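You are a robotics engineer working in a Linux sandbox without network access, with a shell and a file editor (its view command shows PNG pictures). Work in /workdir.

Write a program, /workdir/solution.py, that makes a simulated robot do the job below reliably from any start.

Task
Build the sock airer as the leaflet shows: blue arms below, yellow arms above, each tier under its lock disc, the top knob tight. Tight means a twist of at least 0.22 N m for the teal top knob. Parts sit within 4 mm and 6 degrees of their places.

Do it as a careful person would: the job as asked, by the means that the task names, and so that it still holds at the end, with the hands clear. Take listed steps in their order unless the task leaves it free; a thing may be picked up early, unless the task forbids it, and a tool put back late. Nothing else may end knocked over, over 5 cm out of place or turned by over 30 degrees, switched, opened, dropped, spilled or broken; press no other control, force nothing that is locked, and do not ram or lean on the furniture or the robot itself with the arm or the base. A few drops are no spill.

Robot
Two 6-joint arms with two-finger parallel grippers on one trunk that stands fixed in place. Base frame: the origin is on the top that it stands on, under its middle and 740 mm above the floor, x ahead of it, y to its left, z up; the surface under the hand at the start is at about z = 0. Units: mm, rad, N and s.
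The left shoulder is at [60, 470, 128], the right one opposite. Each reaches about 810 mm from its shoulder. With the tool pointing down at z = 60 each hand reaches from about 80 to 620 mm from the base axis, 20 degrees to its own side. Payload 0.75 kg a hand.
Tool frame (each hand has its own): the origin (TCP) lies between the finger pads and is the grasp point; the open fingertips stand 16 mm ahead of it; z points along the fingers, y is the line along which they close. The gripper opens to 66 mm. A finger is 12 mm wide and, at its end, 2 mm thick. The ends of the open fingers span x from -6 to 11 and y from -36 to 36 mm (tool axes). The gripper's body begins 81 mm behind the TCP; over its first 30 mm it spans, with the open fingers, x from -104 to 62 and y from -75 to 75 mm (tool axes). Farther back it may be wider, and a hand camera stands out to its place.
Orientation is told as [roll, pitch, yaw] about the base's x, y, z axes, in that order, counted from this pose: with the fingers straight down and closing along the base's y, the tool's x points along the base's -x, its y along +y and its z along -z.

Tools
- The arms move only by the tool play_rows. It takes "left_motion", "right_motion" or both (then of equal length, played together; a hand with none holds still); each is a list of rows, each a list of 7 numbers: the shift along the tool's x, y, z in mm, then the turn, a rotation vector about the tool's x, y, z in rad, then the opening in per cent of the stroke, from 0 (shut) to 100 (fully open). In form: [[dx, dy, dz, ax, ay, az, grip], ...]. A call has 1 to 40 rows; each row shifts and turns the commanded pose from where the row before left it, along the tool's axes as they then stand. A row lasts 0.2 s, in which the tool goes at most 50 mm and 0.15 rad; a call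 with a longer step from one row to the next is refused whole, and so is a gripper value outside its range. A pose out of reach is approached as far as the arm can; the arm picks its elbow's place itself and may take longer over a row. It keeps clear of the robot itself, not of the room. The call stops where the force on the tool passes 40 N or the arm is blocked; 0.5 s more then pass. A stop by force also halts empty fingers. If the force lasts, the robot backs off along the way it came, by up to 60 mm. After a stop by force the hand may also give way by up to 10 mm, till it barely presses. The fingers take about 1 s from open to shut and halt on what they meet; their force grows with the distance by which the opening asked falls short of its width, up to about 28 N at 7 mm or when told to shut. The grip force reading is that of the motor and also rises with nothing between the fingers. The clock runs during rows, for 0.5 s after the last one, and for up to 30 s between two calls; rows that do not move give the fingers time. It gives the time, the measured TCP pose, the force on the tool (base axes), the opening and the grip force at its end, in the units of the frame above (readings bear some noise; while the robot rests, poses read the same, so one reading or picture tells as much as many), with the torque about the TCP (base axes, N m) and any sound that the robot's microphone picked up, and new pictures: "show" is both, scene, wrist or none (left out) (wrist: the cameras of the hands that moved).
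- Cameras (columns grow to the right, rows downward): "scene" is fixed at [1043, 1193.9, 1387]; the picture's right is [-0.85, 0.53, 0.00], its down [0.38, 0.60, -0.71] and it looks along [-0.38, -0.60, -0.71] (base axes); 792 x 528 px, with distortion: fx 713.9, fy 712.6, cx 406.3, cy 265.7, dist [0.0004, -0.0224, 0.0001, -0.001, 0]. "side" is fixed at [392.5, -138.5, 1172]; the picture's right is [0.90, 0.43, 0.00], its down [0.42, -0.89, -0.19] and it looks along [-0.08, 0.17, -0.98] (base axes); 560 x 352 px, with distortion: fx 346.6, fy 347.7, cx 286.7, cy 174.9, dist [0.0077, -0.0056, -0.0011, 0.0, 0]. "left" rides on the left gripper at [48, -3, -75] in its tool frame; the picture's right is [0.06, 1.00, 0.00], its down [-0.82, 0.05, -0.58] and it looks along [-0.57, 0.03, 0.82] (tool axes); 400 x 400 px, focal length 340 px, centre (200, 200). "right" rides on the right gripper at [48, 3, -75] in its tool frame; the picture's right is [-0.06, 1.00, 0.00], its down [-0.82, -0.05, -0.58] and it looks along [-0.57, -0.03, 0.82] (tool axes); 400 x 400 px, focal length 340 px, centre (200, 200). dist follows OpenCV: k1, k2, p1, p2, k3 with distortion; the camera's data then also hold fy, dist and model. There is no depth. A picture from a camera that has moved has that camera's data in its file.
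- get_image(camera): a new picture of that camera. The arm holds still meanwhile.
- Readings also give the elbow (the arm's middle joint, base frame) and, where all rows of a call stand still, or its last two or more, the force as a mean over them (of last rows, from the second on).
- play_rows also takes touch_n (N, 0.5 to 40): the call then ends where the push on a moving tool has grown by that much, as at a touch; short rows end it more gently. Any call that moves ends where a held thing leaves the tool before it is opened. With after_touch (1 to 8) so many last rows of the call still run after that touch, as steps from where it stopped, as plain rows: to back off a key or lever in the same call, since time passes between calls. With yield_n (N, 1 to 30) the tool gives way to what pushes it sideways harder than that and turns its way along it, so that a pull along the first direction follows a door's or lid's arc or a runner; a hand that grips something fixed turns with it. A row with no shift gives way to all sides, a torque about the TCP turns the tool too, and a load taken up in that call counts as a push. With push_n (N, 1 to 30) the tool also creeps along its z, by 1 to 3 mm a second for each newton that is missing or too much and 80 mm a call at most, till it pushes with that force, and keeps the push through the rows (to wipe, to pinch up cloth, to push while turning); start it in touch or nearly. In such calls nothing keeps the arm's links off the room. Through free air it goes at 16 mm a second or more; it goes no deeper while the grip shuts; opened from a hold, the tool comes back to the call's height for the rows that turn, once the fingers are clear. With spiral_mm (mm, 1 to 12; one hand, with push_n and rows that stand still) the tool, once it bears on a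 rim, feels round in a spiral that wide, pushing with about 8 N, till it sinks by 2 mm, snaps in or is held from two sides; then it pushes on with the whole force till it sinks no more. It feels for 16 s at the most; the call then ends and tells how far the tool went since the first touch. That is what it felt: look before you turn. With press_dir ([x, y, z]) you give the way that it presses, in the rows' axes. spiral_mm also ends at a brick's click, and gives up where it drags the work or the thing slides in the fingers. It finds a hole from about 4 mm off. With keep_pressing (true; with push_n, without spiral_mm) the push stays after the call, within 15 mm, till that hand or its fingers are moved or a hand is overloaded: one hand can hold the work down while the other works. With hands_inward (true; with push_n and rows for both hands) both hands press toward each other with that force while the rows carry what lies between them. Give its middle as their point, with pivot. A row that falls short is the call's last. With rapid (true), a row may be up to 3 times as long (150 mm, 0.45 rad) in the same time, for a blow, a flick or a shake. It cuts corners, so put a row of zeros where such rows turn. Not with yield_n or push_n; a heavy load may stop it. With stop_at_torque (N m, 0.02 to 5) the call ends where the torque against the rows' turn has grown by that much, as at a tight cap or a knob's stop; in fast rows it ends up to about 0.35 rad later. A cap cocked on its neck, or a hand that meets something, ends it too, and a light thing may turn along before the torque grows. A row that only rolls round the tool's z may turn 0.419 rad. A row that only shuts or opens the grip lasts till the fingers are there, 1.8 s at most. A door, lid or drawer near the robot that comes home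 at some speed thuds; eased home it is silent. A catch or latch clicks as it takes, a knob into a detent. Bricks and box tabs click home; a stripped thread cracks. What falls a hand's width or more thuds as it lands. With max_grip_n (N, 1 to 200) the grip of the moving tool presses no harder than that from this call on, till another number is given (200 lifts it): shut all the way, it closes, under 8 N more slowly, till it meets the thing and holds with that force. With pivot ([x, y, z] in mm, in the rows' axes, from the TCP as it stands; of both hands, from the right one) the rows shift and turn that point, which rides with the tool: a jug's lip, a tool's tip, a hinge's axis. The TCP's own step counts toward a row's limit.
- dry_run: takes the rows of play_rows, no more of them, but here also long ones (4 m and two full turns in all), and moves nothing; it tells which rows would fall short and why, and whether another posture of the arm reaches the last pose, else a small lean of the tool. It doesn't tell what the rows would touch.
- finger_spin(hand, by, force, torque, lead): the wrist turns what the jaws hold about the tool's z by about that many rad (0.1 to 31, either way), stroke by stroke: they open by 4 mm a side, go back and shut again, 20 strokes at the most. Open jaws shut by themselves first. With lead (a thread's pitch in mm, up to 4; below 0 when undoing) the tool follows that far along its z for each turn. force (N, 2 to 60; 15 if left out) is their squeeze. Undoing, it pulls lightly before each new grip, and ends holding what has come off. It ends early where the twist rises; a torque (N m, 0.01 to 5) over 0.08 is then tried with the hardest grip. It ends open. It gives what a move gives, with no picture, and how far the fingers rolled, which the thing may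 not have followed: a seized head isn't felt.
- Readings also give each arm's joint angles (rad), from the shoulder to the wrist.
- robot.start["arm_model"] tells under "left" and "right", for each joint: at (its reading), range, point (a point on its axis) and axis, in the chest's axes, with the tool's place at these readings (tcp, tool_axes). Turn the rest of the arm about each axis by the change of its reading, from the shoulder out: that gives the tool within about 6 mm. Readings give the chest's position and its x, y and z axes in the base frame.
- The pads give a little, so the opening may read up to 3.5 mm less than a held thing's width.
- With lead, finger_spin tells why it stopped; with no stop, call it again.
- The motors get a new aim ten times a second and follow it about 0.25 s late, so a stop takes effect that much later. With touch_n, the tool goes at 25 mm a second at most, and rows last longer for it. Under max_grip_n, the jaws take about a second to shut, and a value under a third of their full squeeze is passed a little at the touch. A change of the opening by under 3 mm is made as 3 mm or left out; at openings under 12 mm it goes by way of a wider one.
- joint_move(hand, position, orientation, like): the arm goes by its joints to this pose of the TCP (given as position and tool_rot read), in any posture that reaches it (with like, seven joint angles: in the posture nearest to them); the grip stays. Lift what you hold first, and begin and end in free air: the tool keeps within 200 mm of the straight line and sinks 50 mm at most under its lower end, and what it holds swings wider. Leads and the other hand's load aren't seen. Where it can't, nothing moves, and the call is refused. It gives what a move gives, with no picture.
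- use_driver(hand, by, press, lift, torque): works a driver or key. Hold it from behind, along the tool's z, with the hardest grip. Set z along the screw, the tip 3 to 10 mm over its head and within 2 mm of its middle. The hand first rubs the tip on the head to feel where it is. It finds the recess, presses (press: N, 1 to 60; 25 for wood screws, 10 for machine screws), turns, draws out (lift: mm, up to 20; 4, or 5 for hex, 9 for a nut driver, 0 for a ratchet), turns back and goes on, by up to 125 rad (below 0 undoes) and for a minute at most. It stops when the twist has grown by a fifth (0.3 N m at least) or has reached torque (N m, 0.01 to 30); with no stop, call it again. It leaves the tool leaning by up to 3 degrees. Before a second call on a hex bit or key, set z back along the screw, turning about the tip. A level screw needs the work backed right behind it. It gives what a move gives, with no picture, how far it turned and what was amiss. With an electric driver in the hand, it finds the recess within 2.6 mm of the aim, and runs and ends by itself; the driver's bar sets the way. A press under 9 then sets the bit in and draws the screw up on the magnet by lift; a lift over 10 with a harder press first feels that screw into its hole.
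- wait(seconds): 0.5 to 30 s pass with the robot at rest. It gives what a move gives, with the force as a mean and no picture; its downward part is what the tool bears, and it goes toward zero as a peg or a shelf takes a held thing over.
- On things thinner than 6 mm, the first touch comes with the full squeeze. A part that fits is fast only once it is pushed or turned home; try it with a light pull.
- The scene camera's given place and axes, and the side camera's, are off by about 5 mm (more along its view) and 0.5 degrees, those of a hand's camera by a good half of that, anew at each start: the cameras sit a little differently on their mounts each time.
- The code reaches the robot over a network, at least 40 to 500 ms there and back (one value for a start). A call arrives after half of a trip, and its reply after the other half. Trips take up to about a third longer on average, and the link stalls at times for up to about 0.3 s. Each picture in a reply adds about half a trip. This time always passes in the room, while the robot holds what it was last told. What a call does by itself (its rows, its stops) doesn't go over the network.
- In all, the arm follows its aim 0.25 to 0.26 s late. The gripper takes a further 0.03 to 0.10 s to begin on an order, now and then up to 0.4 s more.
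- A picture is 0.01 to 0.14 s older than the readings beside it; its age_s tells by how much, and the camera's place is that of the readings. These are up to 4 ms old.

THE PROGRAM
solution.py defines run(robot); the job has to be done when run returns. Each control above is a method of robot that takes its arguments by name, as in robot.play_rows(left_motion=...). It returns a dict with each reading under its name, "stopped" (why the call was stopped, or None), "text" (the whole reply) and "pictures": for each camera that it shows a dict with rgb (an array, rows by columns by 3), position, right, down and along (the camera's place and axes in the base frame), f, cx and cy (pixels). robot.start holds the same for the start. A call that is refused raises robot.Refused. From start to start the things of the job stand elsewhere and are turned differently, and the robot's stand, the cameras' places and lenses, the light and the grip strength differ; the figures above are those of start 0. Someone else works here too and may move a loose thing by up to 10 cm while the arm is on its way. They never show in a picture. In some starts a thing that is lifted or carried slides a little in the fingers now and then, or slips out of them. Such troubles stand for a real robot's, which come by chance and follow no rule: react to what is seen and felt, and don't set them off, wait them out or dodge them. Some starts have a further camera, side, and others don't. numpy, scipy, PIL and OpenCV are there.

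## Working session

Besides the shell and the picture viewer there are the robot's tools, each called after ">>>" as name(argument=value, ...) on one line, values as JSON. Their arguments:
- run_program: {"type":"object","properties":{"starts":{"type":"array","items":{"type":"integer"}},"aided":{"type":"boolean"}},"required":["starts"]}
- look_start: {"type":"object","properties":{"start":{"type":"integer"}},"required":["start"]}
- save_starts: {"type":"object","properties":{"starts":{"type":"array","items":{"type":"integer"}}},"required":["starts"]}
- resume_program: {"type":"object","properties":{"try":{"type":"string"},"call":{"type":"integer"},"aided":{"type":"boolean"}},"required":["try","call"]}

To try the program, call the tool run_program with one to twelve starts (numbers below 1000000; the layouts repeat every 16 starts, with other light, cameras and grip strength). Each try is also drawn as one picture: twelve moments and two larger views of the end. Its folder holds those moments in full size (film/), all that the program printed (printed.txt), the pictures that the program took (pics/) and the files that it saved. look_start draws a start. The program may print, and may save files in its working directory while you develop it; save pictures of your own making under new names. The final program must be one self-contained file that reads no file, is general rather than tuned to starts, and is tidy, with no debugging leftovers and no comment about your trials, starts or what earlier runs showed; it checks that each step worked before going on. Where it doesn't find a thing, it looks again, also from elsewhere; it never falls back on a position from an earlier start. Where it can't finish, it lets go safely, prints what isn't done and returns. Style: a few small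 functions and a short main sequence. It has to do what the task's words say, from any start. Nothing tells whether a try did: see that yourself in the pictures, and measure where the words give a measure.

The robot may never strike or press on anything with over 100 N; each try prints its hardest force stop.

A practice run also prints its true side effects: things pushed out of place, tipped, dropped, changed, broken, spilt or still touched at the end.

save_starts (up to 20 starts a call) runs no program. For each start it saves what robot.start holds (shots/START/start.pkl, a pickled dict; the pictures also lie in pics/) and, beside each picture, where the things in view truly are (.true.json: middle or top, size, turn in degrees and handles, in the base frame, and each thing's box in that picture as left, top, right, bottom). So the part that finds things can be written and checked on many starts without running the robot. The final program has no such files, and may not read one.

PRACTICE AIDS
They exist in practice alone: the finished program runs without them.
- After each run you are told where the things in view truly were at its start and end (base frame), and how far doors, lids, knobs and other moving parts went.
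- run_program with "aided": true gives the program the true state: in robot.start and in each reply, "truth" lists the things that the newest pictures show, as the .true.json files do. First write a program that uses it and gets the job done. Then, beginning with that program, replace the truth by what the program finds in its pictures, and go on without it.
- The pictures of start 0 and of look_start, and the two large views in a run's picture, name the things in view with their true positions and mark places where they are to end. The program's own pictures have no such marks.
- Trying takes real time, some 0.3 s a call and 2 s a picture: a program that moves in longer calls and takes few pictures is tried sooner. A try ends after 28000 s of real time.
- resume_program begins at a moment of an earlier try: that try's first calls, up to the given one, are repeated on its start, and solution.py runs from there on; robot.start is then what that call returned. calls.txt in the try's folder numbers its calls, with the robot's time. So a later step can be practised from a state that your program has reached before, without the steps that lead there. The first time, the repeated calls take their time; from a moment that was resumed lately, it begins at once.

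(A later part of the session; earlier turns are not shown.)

```bash
cd /workdir && cat src/p7_skills.py
```

```text
# ---------------------------------------------------------------- taking and placing

PAD = np.array([3, 0, 12.0])
RISE = 45
TAB = 22
TWIST = 0.36
LEANS = np.array([-30, -20, -10, 0, 10, 20, 30, 40, 50]) * DEG


def copies(shape):
    """The turns that leave a shape as it was."""
    return np.array([pose(turn=angle * Z) for angle in np.arange(0, 6.28, shape.period or 15 * DEG)])


@functools.cache
def grasps(shape):
    """Ways to hold a shape: the tool's poses in its frame, and what each costs."""
    def clear(lean):
        return 1.2 + 4.5 * np.cos(lean) + 5.1 * abs(np.sin(lean))

    if shape.period > np.pi:
        ways = [((out, 0, shape.grip), tool_turn(yaw, lean), lean, out / 40 + 0.4 * (yaw == 0))
                for out, yaw, lean in itertools.product((16, 24, 34, 46, 60), (np.pi, 0), LEANS)]
        ways += [((out, side * (clear(lean) - 5), 5), spin(0, -side * np.pi / 2) @ tool_turn(yaw, lean), lean, 1 + 0.5 * (out < 30))
                 for out, side, yaw, lean in itertools.product((16, 57), (1, -1), (np.pi, 0), LEANS[1:6:2])]
        ways += [((0, 3 * side, -15), spin(0, -side * angle * DEG) @ tool_turn(-side * facing * np.pi / 2, 0), 0, 1)
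                 for side in (1, -1) for angle, facing in ((45, 1), (50, 1), (55, 1), (55, -1), (135, 1), (135, -1))]
    elif shape.colour:
        ways = [((0, 0, max(shape.grip, clear(lean))), tool_turn(yaw, lean), lean, 0)
                for yaw in (np.arange(4) * 15 * DEG if shape is HUB else [SIXTH / 2]) for lean in LEANS]
    else:
        ways = [((0, 0, shape.grip if lean < 35 * DEG else 2 * shape.solids[0].half[2] + 18), tool_turn(SIXTH / 2, lean), lean, 0)
                for lean in (*LEANS, 70 * DEG, 100 * DEG)]
    return (np.array([pose(place, turn) @ pose(-PAD) for place, turn, _, _ in ways]),
            np.array([cost + 2 * (lean - 0.15) ** 2 for _, _, lean, cost in ways]))


def opening_for(shape):
    return min(66, shape.width + 18)


def ease(hand, part, T, heights, opening, least):
    """For each grasp: the least strain of holding the part at T and above it, and the turn of the part that gives it."""
    turns, poses = copies(part.shape), grasps(part.shape)[0]
    tools = (T @ turns[:, None] @ poses).reshape(-1, 4, 4)
    cost = np.zeros(len(tools))
    for height in heights:
        ok = np.isfinite(cost)
        cost[ok] += strain(hand, raised(tools[ok], height), opening, least - part.failures / 2, skip=[part], load=False) / len(heights)
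    cost = cost.reshape(len(turns), -1)
    if part.shape is KNOB and T[2, 3] > 100:
        cost = sum(np.roll(cost, k, 0) for k in range(-2, 3)) / 3
    return cost.min(0), turns[cost.argmin(0)]


def taking(hand, part, start):
    return ease(hand, part, start, (5, RISE), opening_for(part.shape), 3)


def placing(hand, part, goal, depth):
    return ease(hand, part, goal, (5, depth + 20), min(66, part.shape.width + 8), 2)


def plan(hands, part, start, goal, depth=20):
    """The best hand and grasp for taking a part from a start to a goal, with their cost and the turn of the goal that goes with them."""
    poses, costs = grasps(part.shape)
    plans = []
    for hand in hands:
        (at_start, start_turns), (at_goal, goal_turns) = taking(hand, part, start), placing(hand, part, goal, depth)
        k = np.argmin(total := costs + at_start + at_goal + CHANCE.uniform(0, 0.4 * part.failures, len(costs)))
        plans.append((total[k], hand, start_turns[k] @ poses[k], goal_turns[k] @ inv(start_turns[k])))
    return min(plans, key=lambda plan: plan[0])


def best_arm(hands, arms, goals):
    """The arm for the first goal, such that the other arms can still go to the other goals."""
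    at_start = np.array([[taking(hand, arm, arm.pose())[0] for hand in hands] for arm in arms])
    at_goal = np.array([[placing(hand, arms[0], goal, TAB)[0] for hand in hands] for goal in goals])
    table = (at_goal[:, None] + at_start + grasps(arms[0].shape)[1]).min((2, 3)).clip(0, 50)
    table[0] += 0.02 * np.arange(len(arms))
    return arms[linear_sum_assignment(table)[1][0]]


def confirm(view, part, doubt, wide, about=np.eye(4)):
    """Measures a part that should be in view, with a wider search if it does not fit at once."""
    for more in (doubt, wide):
        part.loosen(more, about)
        if view.see([part], 0.4 if part.shape is KNOB or not part.shape.colour and part.failures else 0.55):
            return True
    return False


def astray(part):
    """How far a part that rests somewhere may be from where it is thought to be, along and about the base's axes."""
    return spread([4, 4, 0.3], [0.3, 0.3, 15 if part.shape.period == SIXTH and part.pose()[2, 2] > 0.7 else 3 * (part.shape.period > 0)])


def grab(hand, part, grasp):
    """Looks at a part from close by and grips it."""
    hand.opening = 66
    travel(hand, raised(part.pose() @ grasp, 60))
    for height, share in ((28, 1), (14, 0.2)):
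        if not confirm(hand.look(), part, share * astray(part), astray(part), level(part.pose())):
            raise Trouble('the %s is not where it was' % part.name)
        hand.opening = opening_for(part.shape)
        hand.reach(raised(part.pose() @ grasp, height), 1.5)
    hand.reach(part.pose() @ grasp, 1.3, 8, PAD, 1)
    show(hand, 'at grasp', part.pose() @ grasp)
    hand.grip(0)
    if abs(hand.width - part.shape.width) > 3:
        raise Trouble('the fingers missed the %s' % part.name)
    part.hold, part.home = grasp @ pose(PAD), (part.local(), part.parent)
    miss = inv(hand.pose() @ pose(PAD)) @ part.pose() @ part.hold
    part.put(pose(PAD + miss[:3, 3] * [1, 0, 1], turn_of(miss) * Y) @ inv(part.hold), spread([0.7, 0.3, 0.7], [0.4, 0.5, 0.7]) * (1 + (part.failures > 0)), hand, part.hold)
    hand.held = part


def lift(hand):
    hand.glide(raised(hand.pose(), RISE), 15)
    show(hand, 'lifted')
    check_hold(hand, hand.look())


def check_hold(hand, view):
    """Measures how the held part sits between the fingers."""
    part, was = hand.held, hand.held.local()
    if abs(hand.width - part.shape.width) > 3.5 or not confirm(view, part, spread([0.3, 0, 0.3], [0, 0.2, 0]), spread([5, 0.5, 5], [0.5, 8, 1]), part.hold):
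        raise Trouble('lost hold of the ' + part.name)
    d = inv(was @ part.hold) @ part.local() @ part.hold; note('HOLD', part.name, d[:3, 3], turn_of(d) / DEG)


def peek(hand, T, thing):
    """A picture from a pose near T at which the held part hides little of the thing."""
    part, yaw = hand.held, np.arctan2(T[1, 0], T[0, 0])
    shifts = np.array(list(itertools.product(np.arange(-60, 31, 10), np.arange(-50, 51, 10), (0, 20, 45, 80))), float)
    poses = np.array([moved(T, shift) for shift in shifts @ spin(2, yaw).T])
    eyes, points = poses @ hand.camera.local(), apply(thing.pose(), thing.shape.edges[-1][:, :3])
    shown = clear_of(hand.camera.cover(hand.fingers()), hand.camera.project(points, eyes))
    back, wider = inv(poses @ part.local()), points + 2 * unit((points - thing.place()) * [1, 1, 0])
    shown &= ~part.shape.hides(apply(back, wider), (back @ eyes)[:, None, :3, 3])
    cost = strain(hand, poses, hand.width, 6) + 5 * (1 - shown.mean(1)) + norm(shifts, axis=1) / 60
    if np.isinf(cost.min()):
        raise Trouble('no place to look from')
    note('peek', shifts[cost.argmin()], shown.mean(1)[cost.argmin()])
    travel(hand, poses[cost.argmin()])
    return hand.look()


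def let_go(hand, rise):
    hand.held = None
    hand.grip(min(66, hand.width + 9))
    hand.glide(raised(back := hand.pose() @ pose(-14 * Z), rise - 10), 12, via=back)


def lower(hand, goal, depth):
    """Lowers the held part from above its guides, wriggling where it sticks; returns how far above the goal it has stopped."""
    back, tip = inv(hand.held.local()), apply(hand.held.local(), hand.held.shape.skin.min(0) * Z * (hand.held.shape.period > np.pi) / 2)

    def height():
        return hand.miss(goal @ back, tip)[2]

    for stage, within in ((depth + 15, 4), (depth + 9, 4), (depth + 3.5, 0.7)):
        hand.reach(raised(goal, stage) @ back, within, 6, tip, 0.2)
        note('   stage', stage, hand.miss(raised(goal, stage) @ back, tip))
    wriggles = 0
    while stage > -3 and wriggles < 3:
        stage = max(min(stage, height()) - (8 if stage > depth - 14 else 20), -3)
        hand.glide(raised(goal, stage) @ back, 5)
        note('   stage %.1f' % stage, hand.miss(raised(goal, stage) @ back, tip), hand.force)
        while height() > max(stage + 4.5, 3) and wriggles < 3:
            wriggles, stage, angles = wriggles + 1, height() - 6, np.linspace(0, 4 * np.pi, 17)[1:]
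            swing = np.sin(angles / 4) * (0.8 + 0.7 * wriggles)
            hand.follow([moved(goal, [s * np.cos(a), s * np.sin(a), stage], s * np.sin(1.5 * a) * 2 * DEG * Z) @ back for a, s in zip(angles, swing)])
            note('   WRIGGLE %.1f' % stage, hand.miss(raised(goal, stage) @ back, tip), hand.force)
    return height()


def guides_of(base):
    """The base and its nearest neighbours, which help to tell where it is."""
    return [base] + [thing for thing in base.belief.things if thing is base.parent or thing.parent is base and thing.shape.period < np.pi][-2:]


def insert(hand, base, seat, depth):
    """Puts the held part onto its seat on the base; the two first meet at this depth above the seat."""
    part, guides = hand.held, guides_of(base)
    for attempt in range(4):
        above = raised(base.pose() @ seat, depth + 20) @ inv(part.local())
        view = peek(hand, above, guides[0])
        check_hold(hand, view)
        if not confirm(view, guides[0], spread([0.3, 0.3, 0.1], [0.2, 0.2, 0.5]), spread([3, 3, 0.5], [0.5, 0.5, 8])):
            raise Trouble('cannot see the ' + guides[0].name)
        view.see(guides[1:], 0.6)
        travel(hand, raised(base.pose() @ seat, depth + 20) @ inv(part.local()))
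        left = lower(hand, base.pose() @ seat, depth)
        if left < 3 and part.shape is not KNOB:
            view = hand.look()
            if not view.see([part], 0.45):
                check_hold(hand, view)
            left = (part.place() - apply(base.pose(), seat[:3, 3]))[2] - 0.5
        if left < 3:
            break
        hand.glide(raised(hand.pose(), depth + 20 - left), 6)
    else:
        raise Trouble('the %s does not go in' % part.name)
    note('SEATED', part.name, left, attempt)


def release(hand, base, seat, depth):
    """Lets go of a part on its seat, and looks whether it has stayed there."""
    part, arm = hand.held, hand.held.shape.period > np.pi
    droop = pose(9 * X, 4 * DEG * Y) @ pose(-9 * X) if arm else np.eye(4)
    part.put(seat @ droop, spread([0.5, 0.5, 0.7], [0.5, 1.5 if arm else 0.5, 2 * (part.shape.period > 0)]), base)
    let_go(hand, max(depth + 10, 50))
    seen = hand.look().see([part] + guides_of(base))
    d = inv(seat @ droop) @ part.local(); note('RESULT', part.name, d[:3, 3], turn_of(d) / DEG)
    if part not in seen or gap(part.local(), seat)[0] > 4:
        raise Trouble('the %s has not stayed on its seat' % part.name)


def swing(hand, goal):
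    """The angles between which the hand can turn the held part about its axis at the goal."""
    ends, skip = [], [thing for thing in hand.belief.things if thing.shape in (DISC, SHORT_POLE)]
    for angles in np.outer([1, -1], np.arange(25)) * 5 * DEG:
        poses = np.array([goal @ pose(turn=angle * Z) @ inv(hand.held.local()) for angle in angles])
        ends.append(angles[np.cumprod(strain(hand, poses, 44, 2, skip=skip, load=False)[1:] < 1.3).sum()])
    return ends


def screw(hand, goal):
    """Turns the knob down its thread, stroke by stroke, until it bears the twist."""
    back, (first, last), turned, idle = inv(hand.held.local()), swing(hand, goal), 0, []

    def turn(start, end, height, **options):
        angles = np.linspace(start, end, 2 + int(abs(end - start) / (5 * DEG)))[1:]
        return hand.follow([raised(goal, height) @ pose(turn=angle * Z) @ back for angle in angles], **options)

    note('swing', first / DEG, last / DEG)
    last += 12 * DEG
    turn(0, first, 3)
    while turned < 20 * np.pi and first - last > 20 * DEG:
        height = max(0, 6 - 0.2 * turned)
        stopped = turn(first, last, height - 1, learn=0.2, stop_at_torque=0.25)
        angle = yaw_of(inv(goal) @ hand.held.pose())
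        turned += max(first - angle, 0.2)
        note('stroke', turned / DEG, stopped, hand.miss(raised(goal, height) @ back, PAD), hand.force, hand.torque, hand.width)
        idle.append(hand.torque[2])
        for step in range(1, 13) if stopped or idle[-1] > np.median(idle) + 0.12 else ():
            turn(angle, angle - step * DEG, height)
            note('   wring', step, yaw_of(inv(goal) @ hand.held.pose()) / DEG, hand.torque)
            if hand.torque[2] > np.median(idle) + TWIST:
                if turned < 5 * np.pi:
                    raise Trouble('the knob jams on its thread')
                angle = yaw_of(inv(goal) @ hand.held.pose())
                turn(angle, angle + 18 * DEG, height)
                note('   eased', yaw_of(inv(goal) @ hand.held.pose()) / DEG, hand.torque)
                turn(angle + 18 * DEG, angle + 13 * DEG, height)
                return
        hand.grip(44)
        turn(angle, first, height, learn=0.4)
        hand.grip(0)
        if abs(hand.width - KNOB.width) > 3.5:
            raise Trouble('lost hold of the knob')
    raise Trouble('the knob does not get tight')


def leave(hand, T):
    """Lets go of a part that rests as it would at T, but for its place and yaw."""
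    part, here = hand.held, hand.held.pose()
    T = moved(T, (here - T)[:3, 3] * [1, 1, 0], yaw_of(here @ inv(T)) * Z)
    part.put(T, astray(part) / 2, about=level(T))
    let_go(hand, RISE)
    if not confirm(hand.look(), part, spread(0, 0), astray(part), level(T)):
        raise Trouble('the %s is not where it was put' % part.name)


def set_down(hand, T):
    back = inv(hand.held.local())
    travel(hand, raised(T, 40) @ back)
    for stage in (16, 5):
        hand.reach(raised(T, stage) @ back, 1.5, 8, PAD, 0.5)
    hand.glide(raised(T, -2) @ back, 4)
    show(hand, 'set down', T @ back)
    leave(hand, T)


def pick(hands, part, goal, depth):
    """Grips the part so that it can go to the goal; returns the hand and the turn of the goal that suits it."""
    for hand in hands:
        if not hand.aim_known:
            park(hand)
    cost, hand, grasp, turn = plan(hands, part, part.pose(), goal, depth)
    note('PLAN', part.name, hand.side, cost, grasp[:3, 3], np.arccos(-grasp[2, 2]) / DEG, grasp[:3, 0])
    if np.isinf(cost):
        raise Trouble('no way to move the ' + part.name)
    grab(hand, part, grasp)
    return hand, turn


def move(hands, part, goal):
    hand, turn = pick(hands, part, goal, 20)
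    lift(hand)
    set_down(hand, goal @ turn)


def slide(hands, part, goal):
    """Slides a part that is too heavy to carry over the table, bearing a little of its weight."""
    hand, _ = pick(hands, part, goal, 20)
    aim = raised(hand.pose(), 4)
    for _ in range(12):
        shift, turn = (goal[:3, 3] - part.place()) * [1, 1, 0], wrap(yaw_of(goal) - yaw_of(part.pose()), part.shape.period)
        share = min(0.8, 20 / (norm(shift) + 1), 0.15 / (abs(turn) + 0.01))
        if norm(shift) < 5 and abs(turn) < 1.5 * DEG or gap(aim, hand.pose())[0] > 45:
            break
        last, aim = aim, moved(aim, share * shift, share * turn * Z)
        hand.follow([between(last, aim, k / 5) for k in range(1, 6)])
        show(hand, 'slid', aim)
    hand.glide(raised(hand.pose(), 1))
    show(hand, 'eased')
    leave(hand, goal)


def room_at(belief, points, skip):
    """How far points over the table are from everything that stands on it."""
    solids = [(inv(thing.pose()), solid) for thing in belief.things + belief.fixtures if thing not in skip for solid in thing.shape.solids]
    columns = points[..., None, :] * [1, 1, 0] + np.outer([12, 30], Z)
    return np.min([solid.distance(apply(back, columns)).min(-1) for back, solid in solids if solid is not ROOM.solids[0]], 0)


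def free_spots(part, site, turn):
    """Poses on the table, turned thus and by some yaw, that are clear of the site and of other things; the nearest come first."""
    belief, skin = part.belief, part.shape.skin @ turn.T
    marks = [middle_of(thing.shape, thing.pose()) for thing in belief.things + belief.fixtures[1:]]
    spots = np.array([pose((x, y, -skin[:, 2].min()), spin(2, CHANCE.uniform(0, 7) * (part.shape.period > 0)) @ turn)
                      for x in range(-60, 500, 15) for y in range(-480, 481, 15)])
    rim = apply(spots, part.shape.skin[ConvexHull(skin[:, :2]).vertices[::1 + int(part.shape.solids[0].radius / 15)]])
    rim = np.concatenate([rim, (rim + np.roll(rim, 1, 1)) / 2, rim.mean(1, keepdims=True)], 1)
    ok = np.any([rim[..., 0] < x + 25 - 0.1 * abs(rim[..., 1] - y) for x, y, _ in marks], 0).all(1) & (norm((rim - site)[..., :2], axis=2) > 230).all(1)
    spots = spots[ok][room_at(belief, rim[ok], [part]).min(1) > 32]
    return spots[np.argsort(norm(spots[:, :3, 3] - part.place(), axis=1))]


def best_spot(hands, part, goal):
    """A free pose on the table to which the part can be taken, and from which it can go on to the goal or else be stood up."""
    lying = [spin(0, np.pi / 2), spin(0, -np.pi / 2)] if part.shape.period > np.pi else [rest[0] for rest in rests(part.shape)[1:]]
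    for turns in ([np.eye(3)], lying):
        options = []
        for turn in turns:
            spots = free_spots(part, goal[:3, 3], turn)
            for k, spot in enumerate(spots[::1 + len(spots) // 60]):
                onward = pose((*spot[:2, 3], -part.shape.skin[:, 2].min()), yaw_of(spot) * Z) if turns is lying else goal
                if np.isfinite(cost := plan(hands, part, part.pose(), spot)[0]):
                    options.append((cost + plan(hands, part, spot, onward)[0] + k / 40, len(options), spot))
        if options and np.isfinite(min(options)[0]):
            return min(options)[2]
    raise Trouble('no way to move the ' + part.name)


def put_aside(hands, part, goal):
    move(hands, part, best_spot(hands, part, goal))


def mount(hands, part, base, seat, depth):
    """Takes a part to its seat, by way of the table if no grasp suits both ends."""
    for _ in range(2):
        if np.isinf(plan(hands, part, part.pose(), base.pose() @ seat, depth)[0]):
            put_aside(hands, part, base.pose() @ seat)
    hand, turn = pick(hands, part, base.pose() @ seat, depth)
    lift(hand)
    if part.shape is KNOB:
        insert(hand, base, raised(seat @ turn, 5), depth - 5)
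        screw(hand, base.pose() @ seat @ turn)
    else:
        insert(hand, base, seat @ turn, depth)
    release(hand, base, seat @ turn, depth)
```

```bash
cd /workdir && cat src/p6b_locate.py src/p6_find.py
```

```text
# ---------------------------------------------------------------- finding a part that has fallen or been moved

def rests(shape):
    """The ways in which a shape may come to rest: its turn, how far it may tip about x and y, and points that show from above."""
    first, upright = shape.solids[0], np.eye(3)
    if shape.period > np.pi:
        points = [line((-6, 0, 5), (2 * first.half[0] - 3, 0, 5), 8), line((0, 0, 0), (0, 0, -22), 5)]
        points += [line(peg.middle + 28 * Z, peg.middle - 12 * Z, 9) for peg in shape.flanks]
        return [(upright, (2, 0.2), np.vstack(points)[:, :3])]
    if shape.colour:
        return [(upright, (0, 0), np.outer([shape.edges[0][0, 2]], Z))]
    return [(upright, (0, 0), np.outer([2 * first.half[2], 2 * first.half[2], shape.top], Z)),
            (spin(1, np.pi / 2) @ spin(2, SIXTH / 2), (0, 0.05), line(0 * Z, shape.top * Z, 10)[:, :3])]


def blobs(view, shape):
    """A map of the spots and ridges that have the shape's colour and thickness and belong to nothing known, with the camera's pose."""
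    camera, colour = view.camera, shape.colour or 'pale'
    known = [apply(inv(camera.parent.pose()) @ thing.pose(), solid.skin) for thing in view.belief.near(camera.place(), camera.place(), 350)
             if (thing.shape.colour or 'pale') == colour for solid in thing.shape.solids]
    shown = ~(view.mask | camera.cover(known, 5))
    found, size = likeness(view, colour) * shown, 0.5 * (shape.solids[0].radius or 5)
    return (cv2.GaussianBlur(found, (0, 0), size) - cv2.GaussianBlur(found, (0, 0), 3 * size) - 0.08) * shown, camera, camera.pose()


def best_rest(shape, maps, ruled_out, turn, tip, points):
    """How well each map shows the pose of this kind that explains them best, and that pose.
    It is sought by its place, height over the table, tips and yaw."""
    centre, corners = points.mean(0), shape.skin[ConvexHull(shape.skin).vertices]

    def poses(state):
        T = np.tile(np.eye(4), (len(state), 1, 1))
        T[:, :3, :3] = R = spin(2, state[:, 5]) @ spin(1, state[:, 4]) @ spin(0, state[:, 3]) @ turn
        T[:, :3, 3] = np.c_[state[:, :2] - (R @ centre)[:, :2], abs(state[:, 2]) - (R[:, 2] @ corners.T).min(1)]
        return T

    def fits(state):
        placed = apply(poses(state), points)
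        banned = np.any([other.distance(placed.mean(1)) < 0 for other in ruled_out], 0)
        shown = [cv2.remap(found, camera.project(placed, eye).astype(np.float32), None, cv2.INTER_LINEAR) for found, camera, eye in maps]
        return np.mean(shown, 2) - banned - abs(state[:, 2]) / 2000

    states = []
    for found, camera, eye in maps:
        odds = found.clip(0).ravel().astype(float) ** 2 + 1e-9
        pixels = np.c_[np.unravel_index(CHANCE.choice(len(odds), 6000, p=odds / odds.sum()), found.shape)[::-1]]
        state = CHANCE.normal(size=(len(pixels), 6)) * [0, 0, 20, *tip, 9]
        state[::5, 2] *= 6
        probes = apply(poses(state), CHANCE.choice(points, (len(state), 1)))[:, 0]
        rays = np.c_[(pixels - camera.centre) / camera.focal, np.ones(len(pixels))] @ eye[:3, :3].T
        state[:, :2] = (eye[:3, 3] + rays * ((probes[:, 2:] - eye[2, 3]) / rays[:, 2:]) - probes)[:, :2]
        states.append(state[np.argsort(-fits(state).sum(0))[:600 // len(maps)]])
    state = np.vstack(states)
    for size in np.geomspace(1, 0.06, 30):
        tries = state[:, None] + CHANCE.normal(size=(len(state), 10, 6)) * [6, 6, 6, tip[0] / 6, tip[1] / 3, 0.1] * np.linspace(0, size, 10)[:, None]
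        scores = fits(tries.reshape(-1, 6)).sum(0).reshape(len(state), -1)
        state = tries[np.arange(len(state)), scores.argmax(1)][np.argsort(-scores.max(1))[:int(20 + 0.85 * len(state))]]
    return fits(state[:1])[:, 0], poses(state[:1])[0]


def verify(hands, part, T):
    """Whether the part's edges, seen from several sides, bear out that it rests about at T."""
    hexed = part.shape.period == SIXTH
    part.put(T, spread(5, [2, 2, 20 * (T[2, 2] > 0.7)] if hexed else [5, 5, 5 * (part.shape.period > 0)]))
    part.belief.fixtures.append(Fixture(part.shape, T))
    seen = 0
    for k in range(6):
        view = glance(hands, middle_of(part.shape, part.pose()) + 60 * Z * (not part.shape.colour) * T[2, 2], 230, 25 * DEG, 2.4 * k + part.failures)
        seen += len(view.see([part], 0.55 if part.shape.colour else 0.45)) if view else 0
        if seen == 3 or k - seen == 2:
            break
    part.belief.fixtures.pop()
    return seen >= 2


def locate(hands, part):
    """Finds a part however it lies, looking farther and farther round its last place."""
    point = last = middle_of(part.shape, part.pose()) * [1, 1, 0] + 20 * Z
    maps, ruled_out, follows, explored = [], [ROOM], 0, 0
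    for k in range(36):
        if view := glance(hands, point, 380, 22 * DEG * (k > 0), 2.4 * k if k else None):
            maps = maps[-7:] + [blobs(view, part.shape)]
        if maps:
            fits, T = max((best_rest(part.shape, maps, ruled_out, *rest) for rest in rests(part.shape)), key=lambda best: best[0].sum())
            point, follows = middle_of(part.shape, T), follows + 1
            note('LOCATE', fits, point, np.arccos(T[2, 2]) / DEG)
            if (fits > 0.1).sum() > 2:
                if verify(hands, part, T):
                    return part.belief.things.append(part)
                ruled_out.append(drum(25, 0, 400, at=point[:2]))
        if not maps or fits.sum() < 0.15 or follows > 3:
            follows, explored = 0, explored + 1
            point = (last + spin(2, 2.4 * explored) @ X * 100 * explored ** 0.5).clip([-50, -550, 0], [480, 550, 99])
    part.put(pose(last), 0)
    raise Trouble('cannot find the ' + part.name)

# ---------------------------------------------------------------- finding the parts

TABLE = np.array([[-180, -600], [560, 620]])
SWEEP = [(200, 0, 0, 10), (390, 70, 70, 10), (340, 330, -60, 0), (270, 500, 140, 20), (190, 260, 0, 15), (10, 220, 100, 0)]
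CELL = 2.0
RACK_PITCH = 44


def likeness(view, colour):
    """How well each pixel has this colour, from 0 to 1."""
    def rise(value, low, high):
        return np.clip((value - low) / (high - low), 0, 1)

    r, g, b = np.moveaxis(view.image + 1, -1, 0)
    hue = (g - b) / np.maximum(r - b, 12)
    view.camera.tints.append(np.median(np.r_[hue[(r > 1.25 * b) & (hue < 0.62) & (r > 60)], 0.45]))
    hue = hue - np.percentile(view.camera.tints, 30)
    return {'pale': rise(b / r, 0.74, 0.86) * rise(b / r, 1.45, 1.3) * rise(g, 50, 70),
            'teal': rise(g / r, 1.1, 1.3) * rise(b / g, 1.18, 1.08),
            'blue': rise(b / r, 1.15, 1.35) * rise(b / g, 1.05, 1.15),
            'yellow': rise(hue, 0.14, 0.28) * rise((g - b) / r, 0.15, 0.25) * rise(r / g, 0.9, 1),
            'wood': rise(hue, 0.04, 0.1) * rise(b / r, 0.8, 0.72)}[colour].astype(np.float32)


def scan(view, shape, rest):
    """Poses, like rest but for place and yaw, where the picture has the shape's colour and size, and whether it shows it all."""
    solid, eye = shape.solids[0], view.camera.pose()
    middle = apply(rest, solid.middle)
    floor = np.stack(np.meshgrid(*[np.arange(*span, CELL) for span in TABLE.T], [middle[2] + solid.half[2] / 2], indexing='ij'), -1)[:, :, 0]
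    pixels = view.project(floor, eye)
    shown = clear_of(view.mask, pixels).astype(np.float32)
    colour = view.sample(pixels, likeness(view, shape.colour)) * shown
    steps = np.arange(-(count := int((norm(solid.half[:2]) + solid.radius + 14) / CELL)), count + 1) * CELL
    j, i, wide, high = cv2.boundingRect((cv2.blur(colour, (4, 4)) > 0.5).astype(np.uint8))
    floor, shown, colour = (a[max(0, i - count):i + high + count, max(0, j - count):j + wide + count] for a in (floor, shown, colour))
    patch = np.stack(np.meshgrid(steps, steps, [0], indexing='ij'), -1)[:, :, 0]
    scores, whole, yaws = [], [], [0.0] if solid.radius else np.arange(0, np.pi, (10 if shape is HOLDER else 4) * DEG)
    for yaw in yaws:
        out = Solid(-solid.half - 99 * Z, solid.half + 99 * Z, solid.radius).distance(patch @ spin(2, yaw))
        core, band = ((a / a.sum()).astype(np.float32) for a in (out < 0, (out > 2) & (out < 12)))
        inner, outer, inner_shown, outer_shown = (cv2.filter2D(a, -1, k, borderType=0) for a in (colour, shown) for k in (core, band))
        scores.append((inner - outer * inner_shown / (outer_shown + 0.01)) / np.sqrt(inner_shown.clip(0.3)))
        whole.append(outer_shown > (0.985 if shape.period > np.pi else 0.7))
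    best, found = np.max(scores, 0), []
    peaks = np.argwhere((best > 0.4) & (best == cv2.dilate(best, np.ones((13, 13)))))
    for i, j in sorted(peaks, key=lambda peak: -best[tuple(peak)])[:8]:
        k = np.argmax([score[i, j] for score in scores])
        found.append((best[i, j], pose(floor[i, j] * [1, 1, 0], yaws[k] * Z) @ pose(-middle * [1, 1, 0]) @ rest, whole[k][i, j]))
    return found


def middle_of(shape, T):
    return apply(T, shape.solids[0].middle)


def vacant(belief, shape, T):
    """Whether the middle of a shape at this pose is clear of all that is known."""
    middle = middle_of(shape, T)
    column = middle + np.outer([-20, 0, 20], Z) * (middle[2] > 25)
    return all(other.shape.distance(apply(inv(other.pose()), column)).min() > (-1 if other.shape is ROOM else 14)
               for other in belief.things + belief.fixtures[:1])


def poles_seen(view, holder, poles):
    """Tries both ways in which the poles may stand on their holder."""
    belief, tries = view.belief, []
    start = belief.mean, belief.cov
    for side in (35, -35):
        belief.mean, belief.cov = (a.copy() for a in start)
        for pole in poles:
            pole.put(pose((side if pole.shape is LONG_POLE else -side, 0, 16)), spread([0.7, 0.7, 0.2], [0.2, 0.2, 3]), holder)
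        view.see(poles, 0.4, 6)
        tries.append((min(pole.score[0] for pole in poles), belief.mean, belief.cov, [pole.base for pole in poles]))
    worse, better = sorted(tries, key=lambda t: t[0])
    if better[0] < max(0.45, worse[0] + 0.15):
        return False
    _, belief.mean, belief.cov, bases = better
    for pole, base in zip(poles, bases):
        pole.base = base
    belief.things += poles
    return True


def discover(view, parts):
    """Looks in the picture for those of the parts whose place is not known; returns places worth a better look."""
    belief, leads = view.belief, []
    poles = [part for part in parts if not part.shape.colour and part not in belief.things]
    for shape in dict.fromkeys(part.shape for part in parts if part.shape.colour):
        missing = [part for part in parts if part.shape is shape and part not in belief.things]
        for score, T, whole in scan(view, shape, pose(50 * Z * (shape.period > np.pi))) if missing else ():
            if missing and vacant(belief, shape, T):
                missing[0].put(T, spread([40, 40, 0.3], [0.3, 0.3, {0: 0, SIXTH: 20}.get(shape.period, 3)]))
                before = belief.mean, belief.cov
                if whole and view.see(missing[:1], 0.5 if shape in (HOLDER, FOOT, DISH, KNOB) else 0.65, 12) and (shape is not HOLDER or poles_seen(view, missing[0], poles)):
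                    belief.things.append(missing.pop(0))
                    leads += [(0.4, shape, T @ pose(side * RACK_PITCH * Y)) for side in (1, -1) if shape.period > np.pi]
                else:
                    belief.mean, belief.cov = before
                    leads.append((score, shape, T))
    return leads


def glance(hands, point, *how):
    """A picture of a point by the nearer hand that can take it, with all known things in it measured."""
    for hand in sorted(hands, key=lambda hand: norm(hand.links.shoulder - point)):
        try:
            view = look_at(hand, point, *how)
        except Trouble:
            continue
        view.see([thing for thing in hand.belief.things if thing.shape.colour])
        return view
    return None


def sweep(hands, lap):
    """Pictures of the whole table; each lap takes them from other sides."""
    for hand, side in zip(hands, (1, -1)):
        for x, y, turn, slant in SWEEP:
            point = np.array([x, side * y, 0.0])
            yield glance([hand], point, 380, slant * DEG, np.arctan2(*(point - hand.links.shoulder)[1::-1]) + side * turn * DEG + 2 * lap)


def follow_up(hands, parts, leads, visited, count):
    """Pictures of the places that are most likely to hold one of the parts that are missing."""
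    belief = hands[0].belief
    for _ in range(count):
        leads[:] = [(score, shape, T) for score, shape, T in leads
                    if any(part.shape is shape and part not in belief.things for part in parts) and vacant(belief, shape, T)]
        if leads:
            visits = [sum(norm(middle_of(shape, T) - point) < 30 for point in visited) for _, shape, T in leads]
            k = np.argmax([lead[0] - 0.3 * n for lead, n in zip(leads, visits)])
            _, shape, T = leads.pop(k) if visits[k] else leads[k]
            visited.append(middle_of(shape, T))
            high = shape is HOLDER
            yield glance(hands, visited[-1] + 70 * high * Z, 330, 20 * DEG * (high or visits[k] > 0), CHANCE.uniform(0, 7) if visits[k] else None)


def search(hands, parts, leads=()):
    """Looks over the table, and closer at all that may be a part, till the place of each part is known. Leads given come first."""
    leads, visited = list(leads), []
    laps = [views for lap in range(3) for views in (sweep(hands, lap), follow_up(hands, parts, leads, visited, 20))]
    for view in itertools.chain(follow_up(hands, parts, leads, visited, 4), *laps):
        leads += discover(view, parts) if view else []
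        missing = [part.name for part in parts if part not in hands[0].belief.things]
        if not missing:
            return
    raise Trouble('cannot find the ' + ', '.join(missing))


def orient(hands, arms):
    """Turns each arm's frame so that it begins at the end under which the tab is seen."""
    for arm in arms:
        for attempt in range(6):
            if abs(arm.vote) < 0.3:
                heading = yaw_of(arm.pose()) + np.pi / 2 + np.pi * attempt
                view = glance(hands, middle_of(arm.shape, arm.pose()), 350, 35 * DEG, heading)
                for other in arms if view else ():
                    other.vote += tab_vote(view, other)
        if abs(arm.vote) < 0.3:
            raise Trouble('cannot tell the ends of a %s apart' % arm.name)
    for arm in arms:
        if arm.vote < 0:
            arm.put(arm.pose() @ pose(2 * arm.shape.solids[0].middle * X, np.pi * Z), spread([1, 1, 0.3], 0.3))
            arm.vote *= -1


def tab_vote(view, arm):
    """Sets the arm's ends by a picture from its side, and tells how much more its first end looks like the tab than the other does."""
    T, eye, bar = arm.pose(), view.camera.pose(), arm.shape.solids[0]
    sight, shifts = unit(apply(inv(T), eye[:3, 3]) - bar.middle), np.arange(-14, 14.1)
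    ends = np.array([(side * (bar.half[0] + out), 0, 5) for out in (-4, -2, 2, 4) for side in (-1, 1)]) + bar.middle
    pixels = view.project(apply(T, ends + shifts[:, None, None] * X), eye)
    if arm.score[0] < 0.45 or abs(sight[1]) < 0.4 or not clear_of(view.mask, pixels[8:-8]).all():
        return 0.0
    fits = view.sample(pixels, likeness(view, arm.shape.colour)) @ np.repeat([1, -1], 4)
    shift = shifts[fits > fits.max() - 0.5].mean()
    if abs(shift) > 2:
        arm.put(T := T @ pose(shift * X), spread([1.5, 1, 0.3], 0.3))
    tab = np.array([(x, 3.7 * np.sign(sight[1]), z) for x in (-2, 0, 2) for z in (-14, -12, -10)])
    patches = [tab, tab * [-1, 1, 1] + 2 * bar.middle * X, tab * [9, 1.2, 0] + bar.middle - Z]
    tones = np.log(view.sample(view.project(apply(T, patches), eye)).mean(1) + 8)
    first, other = norm((tones - 0.8 * tones.mean(1, keepdims=True))[:2] - (tones[2] - 0.8 * tones[2].mean()), axis=1)
    return (other - first) / (other + first + 0.1)


def inspect(hands, part):
    """Measures a part, and its turn, from close by; the shiny ones show well only from some sides."""
    for attempt in range(8):
        part.loosen(spread([2, 2, 0.1], [0.1, 0.1, 15 * (part.shape.period == SIXTH)]))
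        glance(hands, part.place() + part.shape.top * Z, 135, (20 + 15 * (attempt % 2)) * DEG, 2.4 * attempt if attempt else None)
        if part.score[0] > 0.72 - 0.03 * attempt:
            return
    raise Trouble('cannot see the %s well' % part.name)
```

```bash
cd /workdir && cat src/p1_math.py src/p2_shapes.py
```

```text
"""Builds the sock airer: foot, dish, long pole, hub, blue arms, disc, short pole, hub, yellow arms, disc, knob.

Units are mm and rad. A pose is a 4 x 4 matrix in the base frame.
"""
import functools
import itertools

import cv2
import numpy as np
from scipy.optimize import linear_sum_assignment
from scipy.sparse.csgraph import dijkstra
from scipy.spatial import ConvexHull
from scipy.spatial.transform import Rotation

DEG = np.pi / 180
SIXTH = np.pi / 3
X, Y, Z = np.eye(3)
norm, inv = np.linalg.norm, np.linalg.inv


class Trouble(Exception):
    """A step did not work."""


# ---------------------------------------------------------------- geometry

def skew(v):
    return np.array([[0, -v[2], v[1]], [v[2], 0, -v[0]], [-v[1], v[0], 0]])


def unit(v):
    return v / (norm(v, axis=-1, keepdims=True) + 1e-12)


def wrap(angle, period=2 * np.pi):
    return (angle + period / 2) % period - period / 2


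def pose(place=(0, 0, 0), turn=(0, 0, 0)):
    """The pose at a place, turned by a rotation vector or matrix."""
    T, turn = np.eye(4), np.asarray(turn, float)
    T[:3, :3] = turn if turn.ndim == 2 else cv2.Rodrigues(turn)[0]
    T[:3, 3] = place
    return T


def turn_of(T):
    return Rotation.from_matrix(T[:3, :3]).as_rotvec()


def yaw_of(T):
    return np.arctan2(T[1, 0] - T[0, 1], T[0, 0] + T[1, 1])


def moved(T, shift=(0, 0, 0), turn=(0, 0, 0)):
    """T, turned about its own origin and shifted, both in base axes."""
    return pose(T[:3, 3] + shift, pose(turn=turn)[:3, :3] @ T[:3, :3])


def raised(T, height):
    T = np.array(T)
    T[..., 2, 3] += height
    return T


def level(T):
    """The base frame's axes in the frame of T."""
    return pose(turn=T[:3, :3].T)


def between(A, B, share):
    return moved(A, share * (B[:3, 3] - A[:3, 3]), share * turn_of(B @ inv(A)))


def gap(A, B):
    """Distance and angle between two poses."""
    return norm(A[:3, 3] - B[:3, 3]), norm(turn_of(B @ inv(A)))


def apply(T, points):
    """Points moved by a pose, or by each of many."""
    return np.asarray(points) @ T[..., :3, :3].swapaxes(-1, -2) + (T[:3, 3] if T.ndim == 2 else T[..., None, :3, 3])


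def lever(offset):
    """Carries a small shift and turn over to a point at this offset."""
    return np.block([[np.eye(3), -skew(offset)], [np.zeros((3, 3)), np.eye(3)]])


def both(T):
    """Turns a small shift and turn from the axes of T into base axes."""
    return np.kron(np.eye(2), T[:3, :3])


def axes_pose(place, x, y, z):
    return pose(place, Rotation.from_matrix(np.array([x, y, z], float).T).as_matrix())


def spin(axis, angles):
    """Rotation matrices about the x (0), y (1) or z (2) axis for an array of angles."""
    R = np.zeros(np.shape(angles) + (3, 3))
    i, j = (axis + 1) % 3, (axis + 2) % 3
    R[..., axis, axis] = 1
    R[..., i, i] = R[..., j, j] = np.cos(angles)
    R[..., j, i] = np.sin(angles)
    R[..., i, j] = -np.sin(angles)
    return R


# ---------------------------------------------------------------- shapes of the parts

def line(a, b, step=2.5):
    """Points along an edge, each with the edge's direction."""
    a, b = np.array(a, float), np.array(b, float)
    count = max(2, int(norm(b - a) / step))
    share = np.arange(1, count + 1)[:, None] / (count + 1)
    return np.c_[a + share * (b - a), np.tile(unit(b - a), (count, 1))]


def loop(corners, step=2.5):
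    return np.vstack([line(corners[i - 1], corners[i], step) for i in range(len(corners))])


def ring(radius, z, count=48):
    a = np.arange(count) * 2 * np.pi / count
    return np.c_[radius * np.cos(a), radius * np.sin(a), np.full(count, z), -np.sin(a), np.cos(a), 0 * a]


def hexagon(flats, z):
    a = (np.arange(6) + 0.5) * SIXTH
    return np.c_[np.cos(a) * flats / 3 ** 0.5, np.sin(a) * flats / 3 ** 0.5, np.full(6, z)]


def hex_bar(flats, z0, z1):
    return np.vstack([line(a, b, 5) for a, b in zip(hexagon(flats, z0), hexagon(flats, z1))])


class Solid:
    """An upright block, or a prism of some radius round an upright line. If drawn, its outline counts as an edge."""

    def __init__(self, low, high, radius=0.0, sides=4, drawn=False):
        self.middle, self.half = np.add(high, low) / 2, np.subtract(high, low) / 2
        self.radius, self.sides, self.drawn = radius, sides, drawn
        around = ring(1, 0, sides)[:, :3]
        normals = np.vstack([around, Z, -Z])
        inset = np.r_[np.full(sides, radius * (np.cos(np.pi / sides) if sides > 6 else 1)), 0, 0]
        self.faces = np.c_[normals, normals @ self.middle + abs(normals) @ self.half + inset]
        corners = ring(radius, 0, int(8 + radius / 2))[:, :3] if radius else self.half * [[1, 1, 0], [-1, 1, 0], [-1, -1, 0], [1, -1, 0]]
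        rim = corners if radius else np.vstack([corners, loop(corners, 14)[:, :3]])
        self.skin = np.vstack([self.middle + rim + z * Z for z in np.linspace(-1, 1, 2 + int(self.half[2] / 12)) * self.half[2]])

    def distance(self, points):
        x, y, z = np.moveaxis(abs(points - self.middle) - self.half, -1, 0)
        side = np.hypot(x.clip(0), y.clip(0)) + np.maximum(x, y).clip(None, 0) - self.radius
        return np.hypot(side.clip(0), z.clip(0)) + np.maximum(side, z).clip(None, 0)

    def hides(self, points, eye):
        room = self.faces[:, 3] - 0.15 - points @ self.faces[:, :3].T
        rate = (eye - points) @ self.faces[:, :3].T + 1e-9
        return np.where(rate < 0, room / rate, 0).max(-1).clip(0) < np.where(rate > 0, room / rate, 1).min(-1).clip(None, 1)

    def outline(self, eye):
        eye = eye - self.middle
        if self.radius:
            turns = np.arctan2(eye[1], eye[0]) + np.arccos(min(1, self.radius / norm(eye[:2]))) * np.array([1, -1])
            feet = self.middle + spin(2, turns) @ X * self.radius
            return [line(foot - self.half, foot + self.half, 4) for foot in feet]
        edges = []
        for (i, j), (a, b) in itertools.product(((0, 1), (0, 2), (1, 2)), itertools.product((1, -1), repeat=2)):
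            if (a * eye[i] > self.half[i]) != (b * eye[j] > self.half[j]):
                corner, along = np.zeros(3), self.half * np.eye(3)[3 - i - j]
                corner[[i, j]] = a * self.half[i], b * self.half[j]
                edges.append(line(self.middle + corner - along, self.middle + corner + along, 1 + norm(along) / 25))
        return edges


def drum(radius, z0, z1, drawn=False, sides=32, at=(0, 0)):
    return Solid((*at, z0), (*at, z1), radius, sides, drawn)


class Shape:
    """A part's sharp edges and solids, its colour, the turn after which it looks the same, its width and height at the grip,
    its bore, and solids that show only from the side."""

    def __init__(self, edges, solids, colour=None, period=0.0, width=0.0, grip=0.0, bore=0.0, flanks=()):
        self.edges, self.solids, self.colour, self.period = edges, solids, colour, period
        self.width, self.grip, self.bore, self.flanks = width, grip, bore, list(flanks)
        self.skin = np.vstack([solid.skin for solid in solids])
        self.top, self.size = self.skin[:, 2].max(), norm(self.skin[:, :2], axis=1).max()

    def outline(self, eye):
        """Its edges as seen from the eye."""
        drawn = [solid for solid in self.solids if solid.drawn] + self.flanks * int(unit(eye - self.solids[0].middle)[2] < 0.5)
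        return np.vstack(self.edges + [edge for solid in drawn for edge in solid.outline(eye)])

    def distance(self, points):
        return np.min([solid.distance(points) for solid in self.solids], 0)

    def hides(self, points, eye):
        """Which points it hides from the eye."""
        rise = (eye - points)[..., 2:]
        passes = [norm((points + (eye - points) * ((z - points[..., 2:]) / rise).clip(0))[..., :2], axis=-1) for z in (0, self.top)]
        return np.any([solid.hides(points, eye) for solid in self.solids], 0) & (np.max(passes, 0) >= self.bore)


def arm_shape(length, colour):
    """An arm, from the middle of its tab's root: the bar, the tab, and the row of pegs."""
    solids = [Solid((-5.5, -4.5, 0), (length - 5.5, 4.5, 10), drawn=True), Solid((-5.5, -3.7, -20.5), (5.5, 3.7, 1), drawn=True),
              Solid((26, -3.5, -44), (length - 12, 3.5, -4))]
    pegs = [Solid((x - 3.6, -5, -43.5), (x + 3.6, 5, -26)) for x in range(34, length, 46)]
    return Shape([line((x, -4, 10), (x, 4, 10), 1) for x in (-5.3, length - 5.7)], solids, colour, 2 * np.pi, 9, 4.5, flanks=pegs)


def pole_shape(body, hexed, tip):
    solids = [drum(13, 0, body), drum(6.6, body, hexed - 2, sides=6), drum(4, hexed - 2, hexed + tip - 0.5, tip > 0)]
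    end = ring(3.2, hexed + tip, 24) if tip else loop(hexagon(10.8, hexed), 1.0)
    return Shape([ring(13, body, 48), hex_bar(13.3, body, hexed - 3), end], solids, None, SIXTH, 13.3, hexed - 18, flanks=solids[:1])


SLOT = np.array([[12.9, -4.05, 24], [24.8, -4.05, 24], [24.8, 4.05, 24], [12.9, 4.05, 24]])
FOOT = Shape([ring(90, 18, 160), ring(14.2, 34, 48), hex_bar(13.3, 34, 56), loop(hexagon(10.8, 62), 0.9)],
             [drum(90, 0, 18), drum(15, 22, 33), drum(6.5, 30, 60, sides=6)], 'pale', SIXTH, 13.3, 45)
DISH = Shape([ring(100, 14, 140), ring(16.5, 30, 48)], [drum(100, 0, 13.5), drum(16.4, 0, 30)], 'teal', 0, 41, 16, 15.5)
LONG_POLE, SHORT_POLE = pole_shape(115, 189, 0), pole_shape(87, 131, 12)
HUB = Shape([ring(28.7, 24), loop(hexagon(14.2, 24)), np.vstack([loop(SLOT @ spin(2, k * SIXTH).T) for k in range(6)])],
            [drum(28.7, 0, 24, True)], 'pale', SIXTH, 57.4, 12)
DISC = Shape([ring(28.6, 10, 64), ring(9.9, 10, 32)], [drum(29, 0, 9.5, True)], 'pale', 0, 58, 0)
KNOB = Shape([ring(16, 18, 64)], [drum(16, 4, 18, True), drum(10, 0, 4)], 'teal', 0, 32, 10)
BLUE_ARM, YELLOW_ARM = arm_shape(144, 'blue'), arm_shape(98, 'yellow')
FINGERTIP = Shape([line((-2, 0, 16.5), (8.2, 0, 16.5), 0.7), line((-2, 0, 16.5), (-16.1, 4.1, -20), 2), line((8.2, 1.5, 16.5), (11.2, 8.6, 1.5), 1)],
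                  [drum(1, 0, 1)])
HOLDER = Shape([loop(np.array([[65, 35, 16], [-65, 35, 16], [-65, -35, 16], [65, -35, 16]]))], [Solid((-65, -35, 0), (65, 35, 16))], 'wood', np.pi)
UNSEEN = Shape([], [Solid((-150, -650, 0), (600, 650, 205))])
ROOM = Shape([], [Solid((-900, -900, -50), (900, 900, 0)), drum(48, 0, 130), drum(22, 0, 900), Solid((-400, -330, 0), (-125, 330, 110)),
                  Solid((-400, -330, 0), (-175, 330, 220)), Solid((-400, -330, 0), (-220, 330, 330))]
             + [drum(radius, 0, top, at=(60, y)) for y in (470, -470) for radius, top in ((115, 25), (75, 170))])
```

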